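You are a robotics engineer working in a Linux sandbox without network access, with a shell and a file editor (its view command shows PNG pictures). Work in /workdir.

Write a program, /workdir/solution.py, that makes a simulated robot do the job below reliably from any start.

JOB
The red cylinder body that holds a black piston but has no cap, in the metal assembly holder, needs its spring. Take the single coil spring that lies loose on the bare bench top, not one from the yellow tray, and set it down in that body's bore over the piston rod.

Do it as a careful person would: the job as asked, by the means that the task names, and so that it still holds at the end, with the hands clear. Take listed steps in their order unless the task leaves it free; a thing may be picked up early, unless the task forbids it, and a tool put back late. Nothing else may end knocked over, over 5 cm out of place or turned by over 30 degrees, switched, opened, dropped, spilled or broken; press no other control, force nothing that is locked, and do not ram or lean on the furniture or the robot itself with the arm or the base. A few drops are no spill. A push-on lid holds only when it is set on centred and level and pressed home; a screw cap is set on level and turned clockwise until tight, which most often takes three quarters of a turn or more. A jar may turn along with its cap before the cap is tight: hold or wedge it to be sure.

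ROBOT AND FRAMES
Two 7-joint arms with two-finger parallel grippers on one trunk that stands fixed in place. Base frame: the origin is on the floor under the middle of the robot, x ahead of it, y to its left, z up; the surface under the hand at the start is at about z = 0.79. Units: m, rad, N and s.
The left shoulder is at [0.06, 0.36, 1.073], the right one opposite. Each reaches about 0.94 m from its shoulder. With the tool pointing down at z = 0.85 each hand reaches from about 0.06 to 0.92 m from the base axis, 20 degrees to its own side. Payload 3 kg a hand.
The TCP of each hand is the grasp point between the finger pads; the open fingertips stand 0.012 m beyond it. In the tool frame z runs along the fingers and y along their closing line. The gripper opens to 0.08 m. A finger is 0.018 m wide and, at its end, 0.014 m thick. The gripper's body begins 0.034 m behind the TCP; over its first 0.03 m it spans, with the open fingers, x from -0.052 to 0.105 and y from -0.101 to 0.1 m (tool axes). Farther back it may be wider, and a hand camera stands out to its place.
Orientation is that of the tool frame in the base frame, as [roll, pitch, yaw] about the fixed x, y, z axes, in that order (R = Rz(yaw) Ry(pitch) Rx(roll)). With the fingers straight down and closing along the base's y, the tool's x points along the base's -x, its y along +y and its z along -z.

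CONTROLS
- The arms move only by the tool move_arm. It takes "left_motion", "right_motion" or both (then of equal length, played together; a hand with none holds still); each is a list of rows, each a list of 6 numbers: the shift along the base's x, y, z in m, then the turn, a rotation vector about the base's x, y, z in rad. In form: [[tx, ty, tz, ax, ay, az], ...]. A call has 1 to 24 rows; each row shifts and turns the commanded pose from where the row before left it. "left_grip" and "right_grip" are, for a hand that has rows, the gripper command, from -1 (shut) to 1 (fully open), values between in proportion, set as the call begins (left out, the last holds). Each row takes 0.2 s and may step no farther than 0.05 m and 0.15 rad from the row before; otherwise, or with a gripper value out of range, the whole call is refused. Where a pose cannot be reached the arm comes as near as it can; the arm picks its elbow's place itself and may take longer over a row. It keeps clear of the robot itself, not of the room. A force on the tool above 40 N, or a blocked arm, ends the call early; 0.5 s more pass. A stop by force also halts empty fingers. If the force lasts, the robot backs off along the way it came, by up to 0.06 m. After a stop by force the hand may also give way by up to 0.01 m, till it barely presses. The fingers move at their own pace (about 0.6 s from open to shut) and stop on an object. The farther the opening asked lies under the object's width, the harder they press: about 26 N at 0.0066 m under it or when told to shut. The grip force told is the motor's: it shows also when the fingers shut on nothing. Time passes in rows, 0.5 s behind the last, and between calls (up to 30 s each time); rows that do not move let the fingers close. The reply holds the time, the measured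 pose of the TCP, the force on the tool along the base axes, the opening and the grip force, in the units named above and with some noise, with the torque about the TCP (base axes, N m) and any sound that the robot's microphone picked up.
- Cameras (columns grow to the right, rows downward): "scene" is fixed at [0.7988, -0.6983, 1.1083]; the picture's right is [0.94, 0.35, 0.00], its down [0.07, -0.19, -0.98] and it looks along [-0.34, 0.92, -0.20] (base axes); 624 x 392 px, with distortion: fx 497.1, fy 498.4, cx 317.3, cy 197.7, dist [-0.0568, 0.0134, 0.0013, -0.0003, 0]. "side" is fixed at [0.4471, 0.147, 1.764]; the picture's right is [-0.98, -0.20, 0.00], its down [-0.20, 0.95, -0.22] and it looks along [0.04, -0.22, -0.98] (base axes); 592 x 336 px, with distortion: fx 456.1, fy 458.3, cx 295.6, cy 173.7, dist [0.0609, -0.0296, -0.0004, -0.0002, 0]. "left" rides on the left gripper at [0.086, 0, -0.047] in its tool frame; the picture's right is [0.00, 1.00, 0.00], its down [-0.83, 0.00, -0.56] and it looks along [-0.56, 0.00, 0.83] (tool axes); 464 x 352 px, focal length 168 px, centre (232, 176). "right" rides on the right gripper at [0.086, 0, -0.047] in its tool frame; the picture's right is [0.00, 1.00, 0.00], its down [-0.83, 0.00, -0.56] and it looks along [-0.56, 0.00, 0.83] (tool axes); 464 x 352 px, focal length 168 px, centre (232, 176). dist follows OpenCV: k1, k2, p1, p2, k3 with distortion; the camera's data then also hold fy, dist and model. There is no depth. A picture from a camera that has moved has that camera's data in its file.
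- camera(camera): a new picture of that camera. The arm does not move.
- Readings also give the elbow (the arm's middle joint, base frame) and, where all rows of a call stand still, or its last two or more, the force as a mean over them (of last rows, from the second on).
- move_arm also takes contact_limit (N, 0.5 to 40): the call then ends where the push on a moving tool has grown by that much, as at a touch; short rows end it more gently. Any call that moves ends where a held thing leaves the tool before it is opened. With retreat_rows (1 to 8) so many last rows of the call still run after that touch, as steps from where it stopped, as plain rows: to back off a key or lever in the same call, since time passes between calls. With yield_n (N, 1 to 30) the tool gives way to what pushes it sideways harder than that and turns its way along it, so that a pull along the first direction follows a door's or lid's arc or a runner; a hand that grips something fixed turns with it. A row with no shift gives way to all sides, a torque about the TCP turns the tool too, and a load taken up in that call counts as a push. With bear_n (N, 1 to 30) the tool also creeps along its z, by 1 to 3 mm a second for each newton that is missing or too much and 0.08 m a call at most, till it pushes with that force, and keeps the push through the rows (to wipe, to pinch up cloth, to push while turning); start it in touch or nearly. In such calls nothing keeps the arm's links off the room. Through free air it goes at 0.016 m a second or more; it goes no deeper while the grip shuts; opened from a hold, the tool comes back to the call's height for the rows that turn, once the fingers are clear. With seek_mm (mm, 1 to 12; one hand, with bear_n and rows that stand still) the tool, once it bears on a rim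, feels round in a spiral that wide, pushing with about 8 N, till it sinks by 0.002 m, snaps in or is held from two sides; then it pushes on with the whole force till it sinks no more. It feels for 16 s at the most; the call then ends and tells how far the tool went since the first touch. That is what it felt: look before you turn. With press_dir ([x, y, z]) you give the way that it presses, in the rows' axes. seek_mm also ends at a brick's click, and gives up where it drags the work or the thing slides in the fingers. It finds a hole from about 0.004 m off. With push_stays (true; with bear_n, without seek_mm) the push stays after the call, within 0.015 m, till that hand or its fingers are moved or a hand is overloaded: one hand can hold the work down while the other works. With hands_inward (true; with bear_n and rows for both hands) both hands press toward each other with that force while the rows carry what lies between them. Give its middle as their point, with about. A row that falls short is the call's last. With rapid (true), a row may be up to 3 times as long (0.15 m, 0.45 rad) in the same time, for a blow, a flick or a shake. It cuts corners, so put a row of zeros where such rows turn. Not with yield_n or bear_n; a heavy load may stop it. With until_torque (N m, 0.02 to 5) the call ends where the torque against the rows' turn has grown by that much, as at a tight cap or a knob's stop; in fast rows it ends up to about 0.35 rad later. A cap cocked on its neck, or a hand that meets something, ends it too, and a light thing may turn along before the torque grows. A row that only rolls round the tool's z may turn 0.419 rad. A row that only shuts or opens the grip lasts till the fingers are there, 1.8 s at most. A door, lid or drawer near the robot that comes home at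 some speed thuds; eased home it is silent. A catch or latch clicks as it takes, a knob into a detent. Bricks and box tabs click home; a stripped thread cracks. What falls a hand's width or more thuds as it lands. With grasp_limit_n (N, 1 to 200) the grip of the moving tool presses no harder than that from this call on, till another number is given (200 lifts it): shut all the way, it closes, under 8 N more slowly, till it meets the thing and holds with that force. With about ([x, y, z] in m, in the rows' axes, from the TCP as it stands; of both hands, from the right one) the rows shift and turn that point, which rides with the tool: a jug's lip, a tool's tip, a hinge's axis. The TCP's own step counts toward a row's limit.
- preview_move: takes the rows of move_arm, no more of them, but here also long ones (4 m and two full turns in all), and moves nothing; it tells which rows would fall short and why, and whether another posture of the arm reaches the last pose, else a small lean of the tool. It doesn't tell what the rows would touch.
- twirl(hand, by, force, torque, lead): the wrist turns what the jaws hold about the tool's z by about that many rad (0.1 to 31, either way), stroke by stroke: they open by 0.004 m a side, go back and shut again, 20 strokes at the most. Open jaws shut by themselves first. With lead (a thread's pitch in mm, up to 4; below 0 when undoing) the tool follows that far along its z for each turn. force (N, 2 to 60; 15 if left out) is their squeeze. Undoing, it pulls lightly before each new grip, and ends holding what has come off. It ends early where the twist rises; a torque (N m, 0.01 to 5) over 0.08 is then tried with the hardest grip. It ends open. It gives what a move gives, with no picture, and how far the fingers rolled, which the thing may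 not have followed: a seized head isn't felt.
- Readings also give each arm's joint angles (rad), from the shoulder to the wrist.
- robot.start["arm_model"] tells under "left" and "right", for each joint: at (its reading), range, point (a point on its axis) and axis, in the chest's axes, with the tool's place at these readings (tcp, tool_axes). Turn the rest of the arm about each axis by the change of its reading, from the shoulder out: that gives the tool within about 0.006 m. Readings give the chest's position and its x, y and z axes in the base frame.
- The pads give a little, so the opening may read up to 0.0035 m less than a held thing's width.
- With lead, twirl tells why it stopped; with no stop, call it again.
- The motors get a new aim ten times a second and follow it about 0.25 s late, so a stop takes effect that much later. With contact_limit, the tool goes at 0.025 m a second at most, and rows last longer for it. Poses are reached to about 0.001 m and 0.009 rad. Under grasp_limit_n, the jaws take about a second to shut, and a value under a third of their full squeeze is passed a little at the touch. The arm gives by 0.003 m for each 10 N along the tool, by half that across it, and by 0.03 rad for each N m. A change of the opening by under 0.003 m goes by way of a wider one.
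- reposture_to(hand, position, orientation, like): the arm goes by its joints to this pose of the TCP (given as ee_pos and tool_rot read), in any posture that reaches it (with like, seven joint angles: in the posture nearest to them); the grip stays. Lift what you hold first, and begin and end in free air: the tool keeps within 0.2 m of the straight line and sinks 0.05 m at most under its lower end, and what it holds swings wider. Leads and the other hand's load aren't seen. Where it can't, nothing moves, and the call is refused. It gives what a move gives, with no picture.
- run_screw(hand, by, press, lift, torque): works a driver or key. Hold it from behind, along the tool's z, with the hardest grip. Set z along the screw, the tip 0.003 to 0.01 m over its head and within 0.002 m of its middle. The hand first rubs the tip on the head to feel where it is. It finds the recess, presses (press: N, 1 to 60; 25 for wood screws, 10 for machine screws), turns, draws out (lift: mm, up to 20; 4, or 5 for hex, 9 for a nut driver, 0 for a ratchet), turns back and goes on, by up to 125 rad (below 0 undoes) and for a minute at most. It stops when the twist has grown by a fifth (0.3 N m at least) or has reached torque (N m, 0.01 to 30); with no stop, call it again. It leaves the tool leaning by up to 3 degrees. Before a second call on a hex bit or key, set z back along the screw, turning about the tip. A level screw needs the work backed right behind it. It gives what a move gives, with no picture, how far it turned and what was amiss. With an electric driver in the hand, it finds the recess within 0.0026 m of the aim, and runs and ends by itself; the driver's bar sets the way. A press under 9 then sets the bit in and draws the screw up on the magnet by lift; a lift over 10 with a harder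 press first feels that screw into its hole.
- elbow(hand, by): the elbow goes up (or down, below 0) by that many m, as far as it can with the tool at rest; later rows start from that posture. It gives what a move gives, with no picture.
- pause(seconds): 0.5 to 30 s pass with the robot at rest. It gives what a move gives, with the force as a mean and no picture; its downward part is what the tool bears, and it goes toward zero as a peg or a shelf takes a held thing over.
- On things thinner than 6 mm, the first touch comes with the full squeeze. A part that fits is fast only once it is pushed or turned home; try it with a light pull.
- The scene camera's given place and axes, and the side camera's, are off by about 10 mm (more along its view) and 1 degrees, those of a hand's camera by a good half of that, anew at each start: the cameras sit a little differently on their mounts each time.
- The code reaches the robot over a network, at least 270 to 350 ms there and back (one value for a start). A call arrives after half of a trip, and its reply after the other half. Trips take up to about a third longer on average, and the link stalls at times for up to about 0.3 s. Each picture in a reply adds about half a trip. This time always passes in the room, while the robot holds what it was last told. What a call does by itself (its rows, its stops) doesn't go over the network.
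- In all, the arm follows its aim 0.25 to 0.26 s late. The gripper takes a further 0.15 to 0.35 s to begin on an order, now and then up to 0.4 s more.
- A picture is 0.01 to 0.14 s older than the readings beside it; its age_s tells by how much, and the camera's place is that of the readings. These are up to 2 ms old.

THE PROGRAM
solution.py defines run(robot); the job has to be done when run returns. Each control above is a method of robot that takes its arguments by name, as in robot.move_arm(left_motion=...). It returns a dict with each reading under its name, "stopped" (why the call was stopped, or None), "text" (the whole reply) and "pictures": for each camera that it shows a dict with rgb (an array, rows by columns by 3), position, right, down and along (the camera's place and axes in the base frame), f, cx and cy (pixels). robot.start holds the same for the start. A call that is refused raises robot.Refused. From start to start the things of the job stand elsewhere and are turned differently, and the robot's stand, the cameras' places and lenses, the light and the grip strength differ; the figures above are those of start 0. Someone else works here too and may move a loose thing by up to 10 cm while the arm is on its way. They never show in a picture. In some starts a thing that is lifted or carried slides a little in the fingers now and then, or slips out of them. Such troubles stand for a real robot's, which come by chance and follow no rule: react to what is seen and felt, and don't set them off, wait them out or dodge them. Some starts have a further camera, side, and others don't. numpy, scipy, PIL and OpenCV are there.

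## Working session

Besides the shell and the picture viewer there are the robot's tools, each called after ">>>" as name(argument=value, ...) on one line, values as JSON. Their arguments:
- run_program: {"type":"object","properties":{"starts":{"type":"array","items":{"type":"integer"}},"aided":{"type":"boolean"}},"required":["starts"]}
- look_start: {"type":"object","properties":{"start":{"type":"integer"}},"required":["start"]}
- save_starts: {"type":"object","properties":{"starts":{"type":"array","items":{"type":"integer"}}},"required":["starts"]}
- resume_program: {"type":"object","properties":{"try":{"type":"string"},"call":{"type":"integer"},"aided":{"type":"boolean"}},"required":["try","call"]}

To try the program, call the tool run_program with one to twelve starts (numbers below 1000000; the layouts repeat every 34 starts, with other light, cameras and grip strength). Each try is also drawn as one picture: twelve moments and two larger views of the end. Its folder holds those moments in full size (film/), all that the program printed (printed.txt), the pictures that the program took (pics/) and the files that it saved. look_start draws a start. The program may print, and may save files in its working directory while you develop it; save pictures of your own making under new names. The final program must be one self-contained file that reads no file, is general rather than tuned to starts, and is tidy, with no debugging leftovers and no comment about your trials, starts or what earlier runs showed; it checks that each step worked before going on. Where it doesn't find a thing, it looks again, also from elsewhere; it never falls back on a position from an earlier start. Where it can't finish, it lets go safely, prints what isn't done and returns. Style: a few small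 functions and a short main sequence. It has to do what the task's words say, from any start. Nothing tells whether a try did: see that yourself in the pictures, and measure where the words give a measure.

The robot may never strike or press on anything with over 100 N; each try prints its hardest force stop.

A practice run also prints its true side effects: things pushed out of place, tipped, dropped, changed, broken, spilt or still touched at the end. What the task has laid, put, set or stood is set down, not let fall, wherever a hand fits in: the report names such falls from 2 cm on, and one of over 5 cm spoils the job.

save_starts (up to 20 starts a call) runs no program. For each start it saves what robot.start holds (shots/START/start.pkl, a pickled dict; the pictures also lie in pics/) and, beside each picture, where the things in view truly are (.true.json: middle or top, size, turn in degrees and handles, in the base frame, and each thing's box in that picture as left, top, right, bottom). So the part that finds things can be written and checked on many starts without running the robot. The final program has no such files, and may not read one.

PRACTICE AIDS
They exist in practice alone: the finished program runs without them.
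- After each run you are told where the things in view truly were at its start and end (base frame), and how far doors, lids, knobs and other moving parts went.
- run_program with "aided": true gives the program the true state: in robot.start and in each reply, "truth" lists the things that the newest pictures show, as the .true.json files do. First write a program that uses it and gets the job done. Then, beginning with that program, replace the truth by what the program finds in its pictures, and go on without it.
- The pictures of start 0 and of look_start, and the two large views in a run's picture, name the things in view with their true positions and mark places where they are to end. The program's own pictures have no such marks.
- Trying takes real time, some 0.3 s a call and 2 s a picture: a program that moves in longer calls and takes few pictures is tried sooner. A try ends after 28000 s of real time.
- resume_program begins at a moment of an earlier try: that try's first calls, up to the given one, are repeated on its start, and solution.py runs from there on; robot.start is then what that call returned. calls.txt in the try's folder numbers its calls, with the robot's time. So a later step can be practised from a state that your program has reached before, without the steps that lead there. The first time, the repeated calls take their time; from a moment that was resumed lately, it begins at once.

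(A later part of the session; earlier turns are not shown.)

View /workdir/v/fin.png

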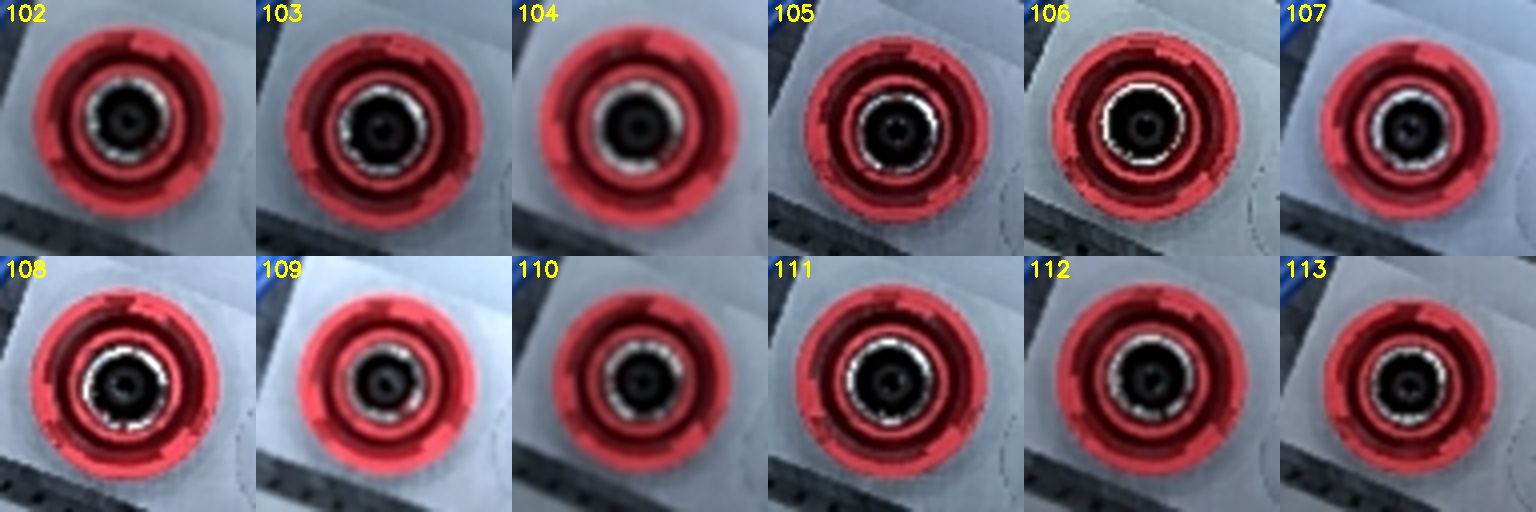

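>>> run_program(starts=[114,115,116,117,118,119,120,121,122,123,124])

```text
start 114: the program ran to its end; ended at 88 s after 57 calls; force stops 0; side effects: none; picture: runs/027_start114/film.png
truly, at the start (base frame, m): coil spring middle [0.518, -0.047, 0.798], turned 100.0 degrees; holder body bore top [0.822, -0.095, 0.82], turned -90.0 degrees; wide-bore cylinder body middle [0.681, 0.268, 0.972], turned 10.0 degrees; workpiece pallet middle [0.734, 0.3, 0.947], turned -90.0 degrees; workpiece pallet middle [0.908, 0.3, 0.947], turned -90.0 degrees; cap feed button middle [0.59, -0.595, 0.84], slid to -0.0 (shut 0.0, open 0.004); belt switch middle [0.653, -0.595, 0.849], turned to 0.0 degrees (shut -50.0, open 50.0); spring feed button middle [0.59, -0.647, 0.84], slid to -0.0 (shut 0.0, open 0.004); fallen cylinder cap middle [0.716, -0.162, 0.795], turned -70.0 degrees; air valve middle [0.653, -0.659, 0.849], turned to 90.0 degrees (shut 0.0, open 90.0); spring shuttle middle [0.855, -0.314, 0.81], slid to 0.0 (shut 0.0, open 0.069); test button middle [0.59, -0.699, 0.84], slid to -0.0 (shut 0.0, open 0.004); left clamp knob middle [0.913, 0.193, 0.805], turned to 0.0 degrees (shut 0.0, open 90.0)
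truly, at the end (base frame, m): coil spring middle [0.823, -0.094, 0.832], turned 126.0 degrees; holder body bore top [0.822, -0.095, 0.82], turned -90.0 degrees; cap feed button middle [0.59, -0.595, 0.84], slid to -0.0 (shut 0.0, open 0.004); belt switch middle [0.653, -0.595, 0.849], turned to 0.0 degrees (shut -50.0, open 50.0); spring feed button middle [0.59, -0.647, 0.84], slid to -0.0 (shut 0.0, open 0.004); fallen cylinder cap middle [0.716, -0.162, 0.795], turned -70.0 degrees; air valve middle [0.653, -0.659, 0.849], turned to 90.0 degrees (shut 0.0, open 90.0); spring shuttle middle [0.855, -0.314, 0.81], slid to 0.0 (shut 0.0, open 0.069); test button middle [0.59, -0.699, 0.84], slid to -0.0 (shut 0.0, open 0.004)
truly, parts that move: cap feed button slides from 0 (shut) to 4 (open) mm: -0 at the start, -0 to -0 on the way, -0 at the end; belt switch turns from -50 (shut) to 50 (open) degrees: 0 at the start, 0 to 0 on the way, 0 at the end; spring feed button slides from 0 (shut) to 4 (open) mm: -0 at the start, -0 to -0 on the way, -0 at the end; air valve turns from 0 (shut) to 90 (open) degrees: 90 at the start, 90 to 90 on the way, 90 at the end; spring shuttle slides from 0 (shut) to 69 (open) mm: 0 at the start, 0 to 0 on the way, 0 at the end; test button slides from 0 (shut) to 4 (open) mm: -0 at the start, -0 to -0 on the way, -0 at the end; left clamp knob turns from 0 (shut) to 90 (open) degrees: 0 at the start, 0 to 0 on the way, 0 at the end; right clamp knob turns from 0 (shut) to 90 (open) degrees: 0 at the start, 0 to 0 on the way, 0 at the end
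Done: the spring sits in the bore, over the piston rod.

start 115: the program ran to its end; ended at 117 s after 80 calls; force stops 0; side effects: none; picture: runs/027_start115/film.png
truly, at the start (base frame, m): coil spring middle [0.44, 0.011, 0.798], turned -71.0 degrees; holder body bore top [0.822, -0.045, 0.82], turned -90.0 degrees; wide-bore cylinder body middle [0.681, 0.318, 0.972], turned 10.0 degrees; workpiece pallet middle [0.735, 0.35, 0.947], turned -90.0 degrees; fallen cylinder cap middle [0.716, -0.112, 0.795], turned -70.0 degrees; workpiece pallet middle [0.908, 0.35, 0.947], turned -90.0 degrees; cap feed button middle [0.59, -0.545, 0.84], slid to -0.0 (shut 0.0, open 0.004)
truly, at the end (base frame, m): coil spring middle [0.822, -0.044, 0.832], turned -49.0 degrees; holder body bore top [0.822, -0.045, 0.82], turned -90.0 degrees; fallen cylinder cap middle [0.716, -0.112, 0.795], turned -70.0 degrees; wide-bore cylinder body middle [0.681, 0.318, 0.972], turned 10.0 degrees; cap feed button middle [0.59, -0.545, 0.84], slid to -0.0 (shut 0.0, open 0.004)
truly, parts that move: cap feed button slides from 0 (shut) to 4 (open) mm: -0 at the start, -0 to -0 on the way, -0 at the end; spring shuttle slides from 0 (shut) to 69 (open) mm: 0 at the start, 0 to 0 on the way, 0 at the end; right clamp knob turns from 0 (shut) to 90 (open) degrees: 0 at the start, 0 to 0 on the way, 0 at the end; left clamp knob turns from 0 (shut) to 90 (open) degrees: 0 at the start, 0 to 0 on the way, 0 at the end; cap pusher slides from 0 (shut) to 70 (open) mm: 0 at the start, 0 to 0 on the way, 0 at the end
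Done: the spring sits in the bore, over the piston rod.

start 116: the program ran to its end; ended at 97 s after 63 calls; force stops 0; side effects: none; picture: runs/027_start116/film.png
truly, at the start (base frame, m): coil spring middle [0.472, 0.069, 0.798], turned -13.0 degrees; holder body bore top [0.872, -0.045, 0.82], turned -90.0 degrees; wide-bore cylinder body middle [0.731, 0.318, 0.972], turned 10.0 degrees; workpiece pallet middle [0.785, 0.35, 0.947], turned -90.0 degrees; fallen cylinder cap middle [0.766, -0.112, 0.795], turned -70.0 degrees; workpiece pallet middle [0.958, 0.35, 0.947], turned -90.0 degrees
truly, at the end (base frame, m): coil spring middle [0.873, -0.044, 0.832], turned 11.0 degrees; holder body bore top [0.872, -0.045, 0.82], turned -90.0 degrees; fallen cylinder cap middle [0.766, -0.112, 0.795], turned -70.0 degrees
truly, parts that move: spring shuttle slides from 0 (shut) to 69 (open) mm: 0 at the start, 0 to 0 on the way, 0 at the end; right clamp knob turns from 0 (shut) to 90 (open) degrees: 0 at the start, 0 to 0 on the way, 0 at the end; left clamp knob turns from 0 (shut) to 90 (open) degrees: 0 at the start, 0 to 0 on the way, 0 at the end; cap pusher slides from 0 (shut) to 70 (open) mm: 0 at the start, 0 to 0 on the way, 0 at the end
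Done: the spring sits in the bore, over the piston rod.

start 117: the program ran to its end; ended at 133 s after 82 calls; force stops 0; side effects: none; picture: runs/027_start117/film.png
truly, at the start (base frame, m): coil spring middle [0.513, 0.116, 0.798], turned -30.0 degrees; holder body bore top [0.822, -0.045, 0.82], turned -90.0 degrees; wide-bore cylinder body middle [0.681, 0.318, 0.972], turned 10.0 degrees; workpiece pallet middle [0.735, 0.35, 0.947], turned -90.0 degrees; workpiece pallet middle [0.908, 0.35, 0.947], turned -90.0 degrees; fallen cylinder cap middle [0.716, -0.112, 0.795], turned -70.0 degrees; left clamp knob middle [0.913, 0.243, 0.805], turned to 0.0 degrees (shut 0.0, open 90.0); right clamp knob middle [0.92, 0.192, 0.805], turned to 0.0 degrees (shut 0.0, open 90.0); cap feed button middle [0.59, -0.545, 0.84], slid to -0.0 (shut 0.0, open 0.004); wide-bore cylinder body middle [0.822, -0.045, 0.829], turned -75.0 degrees; wide piston middle [0.822, -0.045, 0.831], turned -90.0 degrees; spring shuttle middle [0.855, -0.264, 0.81], slid to 0.0 (shut 0.0, open 0.069); belt switch middle [0.653, -0.545, 0.849], turned to 0.0 degrees (shut -50.0, open 50.0)
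truly, at the end (base frame, m): coil spring middle [0.822, -0.044, 0.832], turned -148.0 degrees; holder body bore top [0.822, -0.045, 0.82], turned -90.0 degrees; fallen cylinder cap middle [0.716, -0.112, 0.795], turned -70.0 degrees; cap feed button middle [0.59, -0.545, 0.84], slid to -0.0 (shut 0.0, open 0.004); wide-bore cylinder body middle [0.822, -0.045, 0.829], turned -75.0 degrees; wide piston middle [0.823, -0.045, 0.831], turned -90.0 degrees; spring shuttle middle [0.855, -0.264, 0.81], slid to 0.0 (shut 0.0, open 0.069); belt switch middle [0.653, -0.545, 0.849], turned to 0.0 degrees (shut -50.0, open 50.0); wide-bore cylinder body middle [0.681, 0.318, 0.972], turned 10.0 degrees
truly, parts that move: left clamp knob turns from 0 (shut) to 90 (open) degrees: 0 at the start, 0 to 0 on the way, 0 at the end; right clamp knob turns from 0 (shut) to 90 (open) degrees: 0 at the start, 0 to 0 on the way, 0 at the end; cap feed button slides from 0 (shut) to 4 (open) mm: -0 at the start, -0 to -0 on the way, -0 at the end; spring shuttle slides from 0 (shut) to 69 (open) mm: 0 at the start, 0 to 0 on the way, 0 at the end; belt switch turns from -50 (shut) to 50 (open) degrees: 0 at the start, 0 to 0 on the way, 0 at the end; cap pusher slides from 0 (shut) to 70 (open) mm: 0 at the start, 0 to 0 on the way, 0 at the end; station cabinet left door turns from 0 (shut) to 88 (open) degrees: 0 at the start, 0 to 0 on the way, 0 at the end
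Starting over: the spring left the fingers
Done: the spring sits in the bore, over the piston rod.

start 118: the program ran to its end; ended at 84 s after 58 calls; force stops 0; side effects: none; picture: runs/027_start118/film.png
truly, at the start (base frame, m): coil spring middle [0.386, -0.024, 0.798], turned 54.0 degrees; holder body bore top [0.772, -0.045, 0.82], turned -90.0 degrees; wide-bore cylinder body middle [0.631, 0.318, 0.972], turned 10.0 degrees; workpiece pallet middle [0.685, 0.35, 0.947], turned -90.0 degrees; workpiece pallet middle [0.858, 0.35, 0.947], turned -90.0 degrees; right clamp knob middle [0.87, 0.192, 0.805], turned to 0.0 degrees (shut 0.0, open 90.0); left clamp knob middle [0.863, 0.243, 0.805], turned to 0.0 degrees (shut 0.0, open 90.0); wide-bore cylinder body middle [0.772, -0.045, 0.829], turned -75.0 degrees; wide piston middle [0.772, -0.045, 0.831], turned -90.0 degrees; belt switch middle [0.603, -0.545, 0.849], turned to 0.0 degrees (shut -50.0, open 50.0); spring shuttle middle [0.805, -0.264, 0.81], slid to 0.0 (shut 0.0, open 0.069); fallen cylinder cap middle [0.666, -0.112, 0.795], turned -70.0 degrees; cap feed button middle [0.54, -0.545, 0.84], slid to -0.0 (shut 0.0, open 0.004); cylinder cap middle [0.973, -0.303, 0.914], turned -154.0 degrees; air valve middle [0.603, -0.609, 0.849], turned to 90.0 degrees (shut 0.0, open 90.0); spring feed button middle [0.54, -0.597, 0.84], slid to -0.0 (shut 0.0, open 0.004)
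truly, at the end (base frame, m): coil spring middle [0.772, -0.044, 0.832], turned 78.0 degrees; holder body bore top [0.772, -0.045, 0.82], turned -90.0 degrees; belt switch middle [0.603, -0.545, 0.849], turned to 0.0 degrees (shut -50.0, open 50.0); spring shuttle middle [0.805, -0.264, 0.81], slid to 0.0 (shut 0.0, open 0.069); cap feed button middle [0.54, -0.545, 0.84], slid to -0.0 (shut 0.0, open 0.004); fallen cylinder cap middle [0.666, -0.112, 0.795], turned -70.0 degrees; wide-bore cylinder body middle [0.631, 0.318, 0.972], turned 10.0 degrees; cylinder cap middle [0.973, -0.303, 0.914], turned -154.0 degrees; air valve middle [0.603, -0.609, 0.849], turned to 90.0 degrees (shut 0.0, open 90.0); spring feed button middle [0.54, -0.597, 0.84], slid to -0.0 (shut 0.0, open 0.004); cylinder cap middle [0.973, -0.303, 0.904], turned 169.0 degrees; wide-bore cylinder body middle [0.772, -0.045, 0.829], turned -75.0 degrees; wide piston middle [0.772, -0.045, 0.831], turned -90.0 degrees; cylinder cap middle [0.973, -0.303, 0.894], turned 132.0 degrees; cylinder cap middle [0.973, -0.303, 0.884], turned 95.0 degrees; workpiece pallet middle [0.685, 0.35, 0.947], turned -90.0 degrees
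truly, parts that move: right clamp knob turns from 0 (shut) to 90 (open) degrees: 0 at the start, 0 to 0 on the way, 0 at the end; left clamp knob turns from 0 (shut) to 90 (open) degrees: 0 at the start, 0 to 0 on the way, 0 at the end; belt switch turns from -50 (shut) to 50 (open) degrees: 0 at the start, 0 to 0 on the way, 0 at the end; spring shuttle slides from 0 (shut) to 69 (open) mm: 0 at the start, 0 to 0 on the way, 0 at the end; cap feed button slides from 0 (shut) to 4 (open) mm: -0 at the start, -0 to -0 on the way, -0 at the end; air valve turns from 0 (shut) to 90 (open) degrees: 90 at the start, 90 to 90 on the way, 90 at the end; spring feed button slides from 0 (shut) to 4 (open) mm: -0 at the start, -0 to -0 on the way, -0 at the end; cap pusher slides from 0 (shut) to 70 (open) mm: 0 at the start, 0 to 0 on the way, 0 at the end
Done: the spring sits in the bore, over the piston rod.

start 119: the program ran to its end; ended at 101 s after 65 calls; force stops 0; side effects: none; picture: runs/027_start119/film.png
truly, at the start (base frame, m): coil spring middle [0.402, -0.316, 0.798], turned -46.0 degrees; holder body bore top [0.872, -0.045, 0.82], turned -90.0 degrees; cap feed button middle [0.64, -0.545, 0.84], slid to -0.0 (shut 0.0, open 0.004); belt switch middle [0.703, -0.545, 0.849], turned to 0.0 degrees (shut -50.0, open 50.0); spring feed button middle [0.64, -0.597, 0.84], slid to -0.0 (shut 0.0, open 0.004); air valve middle [0.703, -0.609, 0.849], turned to 90.0 degrees (shut 0.0, open 90.0); test button middle [0.64, -0.649, 0.84], slid to -0.0 (shut 0.0, open 0.004); wide-bore cylinder body middle [0.731, 0.318, 0.972], turned 10.0 degrees
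truly, at the end (base frame, m): coil spring middle [0.873, -0.044, 0.832], turned 36.0 degrees; holder body bore top [0.873, -0.044, 0.82], turned -88.0 degrees; cap feed button middle [0.64, -0.545, 0.84], slid to -0.0 (shut 0.0, open 0.004); belt switch middle [0.703, -0.545, 0.849], turned to 0.0 degrees (shut -50.0, open 50.0); spring feed button middle [0.64, -0.597, 0.84], slid to -0.0 (shut 0.0, open 0.004); air valve middle [0.703, -0.609, 0.849], turned to 90.0 degrees (shut 0.0, open 90.0); test button middle [0.64, -0.649, 0.84], slid to -0.0 (shut 0.0, open 0.004)
truly, parts that move: cap feed button slides from 0 (shut) to 4 (open) mm: -0 at the start, -0 to -0 on the way, -0 at the end; belt switch turns from -50 (shut) to 50 (open) degrees: 0 at the start, 0 to 0 on the way, 0 at the end; spring feed button slides from 0 (shut) to 4 (open) mm: -0 at the start, -0 to -0 on the way, -0 at the end; air valve turns from 0 (shut) to 90 (open) degrees: 90 at the start, 90 to 90 on the way, 90 at the end; test button slides from 0 (shut) to 4 (open) mm: -0 at the start, -0 to -0 on the way, -0 at the end; spring shuttle slides from 0 (shut) to 69 (open) mm: 0 at the start, 0 to 0 on the way, 0 at the end; right clamp knob turns from 0 (shut) to 90 (open) degrees: 0 at the start, 0 to 0 on the way, 0 at the end; left clamp knob turns from 0 (shut) to 90 (open) degrees: 0 at the start, 0 to 0 on the way, 0 at the end
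Done: the spring sits in the bore, over the piston rod.

start 120: the program ran to its end; ended at 95 s after 63 calls; force stops 0; side effects: none; picture: runs/027_start120/film.png
truly, at the start (base frame, m): coil spring middle [0.336, -0.007, 0.798], turned -78.0 degrees; holder body bore top [0.822, -0.045, 0.82], turned -90.0 degrees; wide-bore cylinder body middle [0.681, 0.318, 0.972], turned 10.0 degrees; workpiece pallet middle [0.735, 0.35, 0.947], turned -90.0 degrees; workpiece pallet middle [0.908, 0.35, 0.947], turned -90.0 degrees; belt switch middle [0.653, -0.545, 0.849], turned to 0.0 degrees (shut -50.0, open 50.0); cap feed button middle [0.59, -0.545, 0.84], slid to -0.0 (shut 0.0, open 0.004); spring feed button middle [0.59, -0.597, 0.84], slid to -0.0 (shut 0.0, open 0.004); left clamp knob middle [0.913, 0.243, 0.805], turned to 0.0 degrees (shut 0.0, open 90.0); right clamp knob middle [0.92, 0.192, 0.805], turned to 0.0 degrees (shut 0.0, open 90.0); wide-bore cylinder body middle [0.822, -0.045, 0.829], turned -75.0 degrees; wide piston middle [0.822, -0.045, 0.831], turned -90.0 degrees; spring shuttle middle [0.855, -0.264, 0.81], slid to 0.0 (shut 0.0, open 0.069); air valve middle [0.653, -0.609, 0.849], turned to 90.0 degrees (shut 0.0, open 90.0); fallen cylinder cap middle [0.716, -0.112, 0.795], turned -70.0 degrees; test button middle [0.59, -0.649, 0.84], slid to -0.0 (shut 0.0, open 0.004)
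truly, at the end (base frame, m): coil spring middle [0.823, -0.046, 0.832], turned -12.0 degrees; holder body bore top [0.823, -0.045, 0.82], turned -90.0 degrees; belt switch middle [0.653, -0.545, 0.849], turned to 0.0 degrees (shut -50.0, open 50.0); cap feed button middle [0.59, -0.545, 0.84], slid to -0.0 (shut 0.0, open 0.004); spring feed button middle [0.59, -0.597, 0.84], slid to -0.0 (shut 0.0, open 0.004); spring shuttle middle [0.855, -0.264, 0.81], slid to 0.0 (shut 0.0, open 0.069); air valve middle [0.653, -0.609, 0.849], turned to 90.0 degrees (shut 0.0, open 90.0); fallen cylinder cap middle [0.716, -0.112, 0.795], turned -70.0 degrees; test button middle [0.59, -0.649, 0.84], slid to -0.0 (shut 0.0, open 0.004); main switch middle [0.653, -0.673, 0.849], turned to 90.0 degrees (shut 0.0, open 90.0); wide piston middle [0.822, -0.045, 0.831], turned -90.0 degrees; wide-bore cylinder body middle [0.823, -0.045, 0.829], turned -75.0 degrees; wide-bore cylinder body middle [0.681, 0.318, 0.972], turned 10.0 degrees; cylinder cap middle [1.023, -0.304, 0.914], turned -154.0 degrees
truly, parts that move: belt switch turns from -50 (shut) to 50 (open) degrees: 0 at the start, 0 to 0 on the way, 0 at the end; cap feed button slides from 0 (shut) to 4 (open) mm: -0 at the start, -0 to -0 on the way, -0 at the end; spring feed button slides from 0 (shut) to 4 (open) mm: -0 at the start, -0 to -0 on the way, -0 at the end; left clamp knob turns from 0 (shut) to 90 (open) degrees: 0 at the start, 0 to 0 on the way, 0 at the end; right clamp knob turns from 0 (shut) to 90 (open) degrees: 0 at the start, 0 to 0 on the way, 0 at the end; spring shuttle slides from 0 (shut) to 69 (open) mm: 0 at the start, 0 to 0 on the way, 0 at the end; air valve turns from 0 (shut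) to 90 (open) degrees: 90 at the start, 90 to 90 on the way, 90 at the end; test button slides from 0 (shut) to 4 (open) mm: -0 at the start, -0 to -0 on the way, -0 at the end
Done: the spring sits in the bore, over the piston rod.

start 121: the program ran to its end; ended at 92 s after 61 calls; force stops 0; side effects: none; picture: runs/027_start121/film.png
truly, at the start (base frame, m): coil spring middle [0.434, -0.055, 0.798], turned -9.0 degrees; holder body bore top [0.772, -0.045, 0.82], turned -90.0 degrees; wide-bore cylinder body middle [0.631, 0.318, 0.972], turned 10.0 degrees; workpiece pallet middle [0.685, 0.35, 0.947], turned -90.0 degrees; workpiece pallet middle [0.858, 0.35, 0.947], turned -90.0 degrees; cap feed button middle [0.54, -0.545, 0.84], slid to -0.0 (shut 0.0, open 0.004); belt switch middle [0.603, -0.545, 0.849], turned to 0.0 degrees (shut -50.0, open 50.0); left clamp knob middle [0.863, 0.243, 0.805], turned to 0.0 degrees (shut 0.0, open 90.0); right clamp knob middle [0.87, 0.192, 0.805], turned to 0.0 degrees (shut 0.0, open 90.0); wide-bore cylinder body middle [0.772, -0.045, 0.829], turned -75.0 degrees; wide piston middle [0.772, -0.045, 0.831], turned -90.0 degrees; fallen cylinder cap middle [0.666, -0.112, 0.795], turned -70.0 degrees; spring feed button middle [0.54, -0.597, 0.84], slid to -0.0 (shut 0.0, open 0.004); spring shuttle middle [0.805, -0.264, 0.81], slid to 0.0 (shut 0.0, open 0.069); air valve middle [0.603, -0.609, 0.849], turned to 90.0 degrees (shut 0.0, open 90.0); test button middle [0.54, -0.649, 0.84], slid to -0.0 (shut 0.0, open 0.004)
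truly, at the end (base frame, m): coil spring middle [0.773, -0.046, 0.832], turned 12.0 degrees; holder body bore top [0.772, -0.045, 0.82], turned -90.0 degrees; cap feed button middle [0.54, -0.545, 0.84], slid to -0.0 (shut 0.0, open 0.004); belt switch middle [0.603, -0.545, 0.849], turned to 0.0 degrees (shut -50.0, open 50.0); fallen cylinder cap middle [0.666, -0.112, 0.795], turned -70.0 degrees; wide-bore cylinder body middle [0.631, 0.318, 0.972], turned 10.0 degrees; spring feed button middle [0.54, -0.597, 0.84], slid to -0.0 (shut 0.0, open 0.004); spring shuttle middle [0.805, -0.264, 0.81], slid to 0.0 (shut 0.0, open 0.069); air valve middle [0.603, -0.609, 0.849], turned to 90.0 degrees (shut 0.0, open 90.0); workpiece pallet middle [0.685, 0.35, 0.947], turned -90.0 degrees; test button middle [0.54, -0.649, 0.84], slid to -0.0 (shut 0.0, open 0.004)
truly, parts that move: cap feed button slides from 0 (shut) to 4 (open) mm: -0 at the start, -0 to -0 on the way, -0 at the end; belt switch turns from -50 (shut) to 50 (open) degrees: 0 at the start, 0 to 0 on the way, 0 at the end; left clamp knob turns from 0 (shut) to 90 (open) degrees: 0 at the start, 0 to 0 on the way, 0 at the end; right clamp knob turns from 0 (shut) to 90 (open) degrees: 0 at the start, 0 to 0 on the way, 0 at the end; spring feed button slides from 0 (shut) to 4 (open) mm: -0 at the start, -0 to -0 on the way, -0 at the end; spring shuttle slides from 0 (shut) to 69 (open) mm: 0 at the start, 0 to 0 on the way, 0 at the end; air valve turns from 0 (shut) to 90 (open) degrees: 90 at the start, 90 to 90 on the way, 90 at the end; test button slides from 0 (shut) to 4 (open) mm: -0 at the start, -0 to -0 on the way, -0 at the end
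Done: the spring sits in the bore, over the piston rod.

start 122: the program ran to its end; ended at 99 s after 63 calls; force stops 0; side effects: none; picture: runs/027_start122/film.png
truly, at the start (base frame, m): coil spring middle [0.277, 0.115, 0.798], turned -15.0 degrees; holder body bore top [0.773, 0.005, 0.82], turned -90.0 degrees; wide-bore cylinder body middle [0.631, 0.368, 0.972], turned 10.0 degrees; workpiece pallet middle [0.685, 0.4, 0.947], turned -90.0 degrees; fallen cylinder cap middle [0.666, -0.062, 0.795], turned -70.0 degrees; wide-bore cylinder body middle [0.773, 0.005, 0.829], turned -75.0 degrees; wide piston middle [0.773, 0.005, 0.831], turned -90.0 degrees; spring shuttle middle [0.805, -0.214, 0.81], slid to 0.0 (shut 0.0, open 0.069); workpiece pallet middle [0.858, 0.4, 0.947], turned -90.0 degrees
truly, at the end (base frame, m): coil spring middle [0.774, 0.006, 0.832], turned 54.0 degrees; holder body bore top [0.773, 0.005, 0.82], turned -90.0 degrees; fallen cylinder cap middle [0.666, -0.062, 0.795], turned -70.0 degrees; wide-bore cylinder body middle [0.773, 0.005, 0.829], turned -75.0 degrees; wide piston middle [0.773, 0.005, 0.831], turned -90.0 degrees; wide-bore cylinder body middle [0.631, 0.368, 0.972], turned 10.0 degrees; spring shuttle middle [0.805, -0.214, 0.81], slid to 0.0 (shut 0.0, open 0.069); workpiece pallet middle [0.685, 0.4, 0.947], turned -90.0 degrees
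truly, parts that move: spring shuttle slides from 0 (shut) to 69 (open) mm: 0 at the start, 0 to 0 on the way, 0 at the end; belt switch turns from -50 (shut) to 50 (open) degrees: 0 at the start, 0 to 0 on the way, 0 at the end; cap feed button slides from 0 (shut) to 4 (open) mm: -0 at the start, -0 to -0 on the way, -0 at the end; cap pusher slides from 0 (shut) to 70 (open) mm: 0 at the start, 0 to 0 on the way, 0 at the end; right clamp knob turns from 0 (shut) to 90 (open) degrees: 0 at the start, 0 to 0 on the way, 0 at the end; left clamp knob turns from 0 (shut) to 90 (open) degrees: 0 at the start, 0 to 0 on the way, 0 at the end
Done: the spring sits in the bore, over the piston rod.

start 123: the program ran to its end; ended at 94 s after 59 calls; force stops 0; side effects: none; picture: runs/027_start123/film.png
truly, at the start (base frame, m): coil spring middle [0.289, 0.033, 0.798], turned -70.0 degrees; holder body bore top [0.822, -0.045, 0.82], turned -90.0 degrees; wide-bore cylinder body middle [0.681, 0.318, 0.972], turned 10.0 degrees; workpiece pallet middle [0.734, 0.35, 0.947], turned -90.0 degrees; cap feed button middle [0.59, -0.545, 0.84], slid to -0.0 (shut 0.0, open 0.004); belt switch middle [0.653, -0.545, 0.849], turned to 0.0 degrees (shut -50.0, open 50.0); fallen cylinder cap middle [0.716, -0.112, 0.795], turned -70.0 degrees; spring feed button middle [0.59, -0.597, 0.84], slid to -0.0 (shut 0.0, open 0.004); air valve middle [0.653, -0.609, 0.849], turned to 90.0 degrees (shut 0.0, open 90.0); spring shuttle middle [0.855, -0.264, 0.81], slid to 0.0 (shut 0.0, open 0.069); test button middle [0.59, -0.649, 0.84], slid to -0.0 (shut 0.0, open 0.004)
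truly, at the end (base frame, m): coil spring middle [0.822, -0.045, 0.832], turned 8.0 degrees; holder body bore top [0.822, -0.045, 0.82], turned -90.0 degrees; cap feed button middle [0.59, -0.545, 0.84], slid to -0.0 (shut 0.0, open 0.004); belt switch middle [0.653, -0.545, 0.849], turned to 0.0 degrees (shut -50.0, open 50.0); fallen cylinder cap middle [0.716, -0.112, 0.795], turned -70.0 degrees; spring feed button middle [0.59, -0.597, 0.84], slid to -0.0 (shut 0.0, open 0.004); air valve middle [0.653, -0.609, 0.849], turned to 90.0 degrees (shut 0.0, open 90.0); spring shuttle middle [0.855, -0.264, 0.81], slid to 0.0 (shut 0.0, open 0.069); test button middle [0.59, -0.649, 0.84], slid to -0.0 (shut 0.0, open 0.004); wide-bore cylinder body middle [0.681, 0.318, 0.972], turned 10.0 degrees
truly, parts that move: cap feed button slides from 0 (shut) to 4 (open) mm: -0 at the start, -0 to -0 on the way, -0 at the end; belt switch turns from -50 (shut) to 50 (open) degrees: 0 at the start, 0 to 0 on the way, 0 at the end; spring feed button slides from 0 (shut) to 4 (open) mm: -0 at the start, -0 to -0 on the way, -0 at the end; air valve turns from 0 (shut) to 90 (open) degrees: 90 at the start, 90 to 90 on the way, 90 at the end; spring shuttle slides from 0 (shut) to 69 (open) mm: 0 at the start, 0 to 0 on the way, 0 at the end; test button slides from 0 (shut) to 4 (open) mm: -0 at the start, -0 to -0 on the way, -0 at the end; right clamp knob turns from 0 (shut) to 90 (open) degrees: 0 at the start, 0 to 0 on the way, 0 at the end; left clamp knob turns from 0 (shut) to 90 (open) degrees: 0 at the start, 0 to 0 on the way, 0 at the end
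Done: the spring sits in the bore, over the piston rod.

start 124: the program ran to its end; ended at 94 s after 60 calls; force stops 0; side effects: none; picture: runs/027_start124/film.png
truly, at the start (base frame, m): coil spring middle [0.501, 0.079, 0.798], turned -33.0 degrees; holder body bore top [0.822, -0.045, 0.82], turned -90.0 degrees; wide-bore cylinder body middle [0.681, 0.318, 0.972], turned 10.0 degrees; workpiece pallet middle [0.735, 0.35, 0.947], turned -90.0 degrees; workpiece pallet middle [0.908, 0.35, 0.947], turned -90.0 degrees; left clamp knob middle [0.913, 0.243, 0.805], turned to 0.0 degrees (shut 0.0, open 90.0); right clamp knob middle [0.92, 0.192, 0.805], turned to 0.0 degrees (shut 0.0, open 90.0); cap feed button middle [0.59, -0.545, 0.84], slid to -0.0 (shut 0.0, open 0.004); fallen cylinder cap middle [0.716, -0.112, 0.795], turned -70.0 degrees; belt switch middle [0.653, -0.545, 0.849], turned to 0.0 degrees (shut -50.0, open 50.0); wide-bore cylinder body middle [0.822, -0.045, 0.829], turned -75.0 degrees; wide piston middle [0.822, -0.045, 0.831], turned -90.0 degrees; spring feed button middle [0.59, -0.597, 0.84], slid to -0.0 (shut 0.0, open 0.004); spring shuttle middle [0.855, -0.264, 0.81], slid to 0.0 (shut 0.0, open 0.069); air valve middle [0.653, -0.609, 0.849], turned to 90.0 degrees (shut 0.0, open 90.0)
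truly, at the end (base frame, m): coil spring middle [0.824, -0.045, 0.832], turned -11.0 degrees; holder body bore top [0.822, -0.045, 0.82], turned -90.0 degrees; cap feed button middle [0.59, -0.545, 0.84], slid to -0.0 (shut 0.0, open 0.004); fallen cylinder cap middle [0.716, -0.112, 0.795], turned -70.0 degrees; belt switch middle [0.653, -0.545, 0.849], turned to 0.0 degrees (shut -50.0, open 50.0); spring feed button middle [0.59, -0.597, 0.84], slid to -0.0 (shut 0.0, open 0.004); spring shuttle middle [0.855, -0.264, 0.81], slid to 0.0 (shut 0.0, open 0.069); wide-bore cylinder body middle [0.681, 0.318, 0.972], turned 10.0 degrees; air valve middle [0.653, -0.609, 0.849], turned to 90.0 degrees (shut 0.0, open 90.0)
truly, parts that move: left clamp knob turns from 0 (shut) to 90 (open) degrees: 0 at the start, 0 to 0 on the way, 0 at the end; right clamp knob turns from 0 (shut) to 90 (open) degrees: 0 at the start, 0 to 0 on the way, 0 at the end; cap feed button slides from 0 (shut) to 4 (open) mm: -0 at the start, -0 to -0 on the way, -0 at the end; belt switch turns from -50 (shut) to 50 (open) degrees: 0 at the start, 0 to 0 on the way, 0 at the end; spring feed button slides from 0 (shut) to 4 (open) mm: -0 at the start, -0 to -0 on the way, -0 at the end; spring shuttle slides from 0 (shut) to 69 (open) mm: 0 at the start, 0 to 0 on the way, 0 at the end; air valve turns from 0 (shut) to 90 (open) degrees: 90 at the start, 90 to 90 on the way, 90 at the end; cap pusher slides from 0 (shut) to 70 (open) mm: 0 at the start, 0 to 0 on the way, 0 at the end
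Done: the spring sits in the bore, over the piston rod.
```

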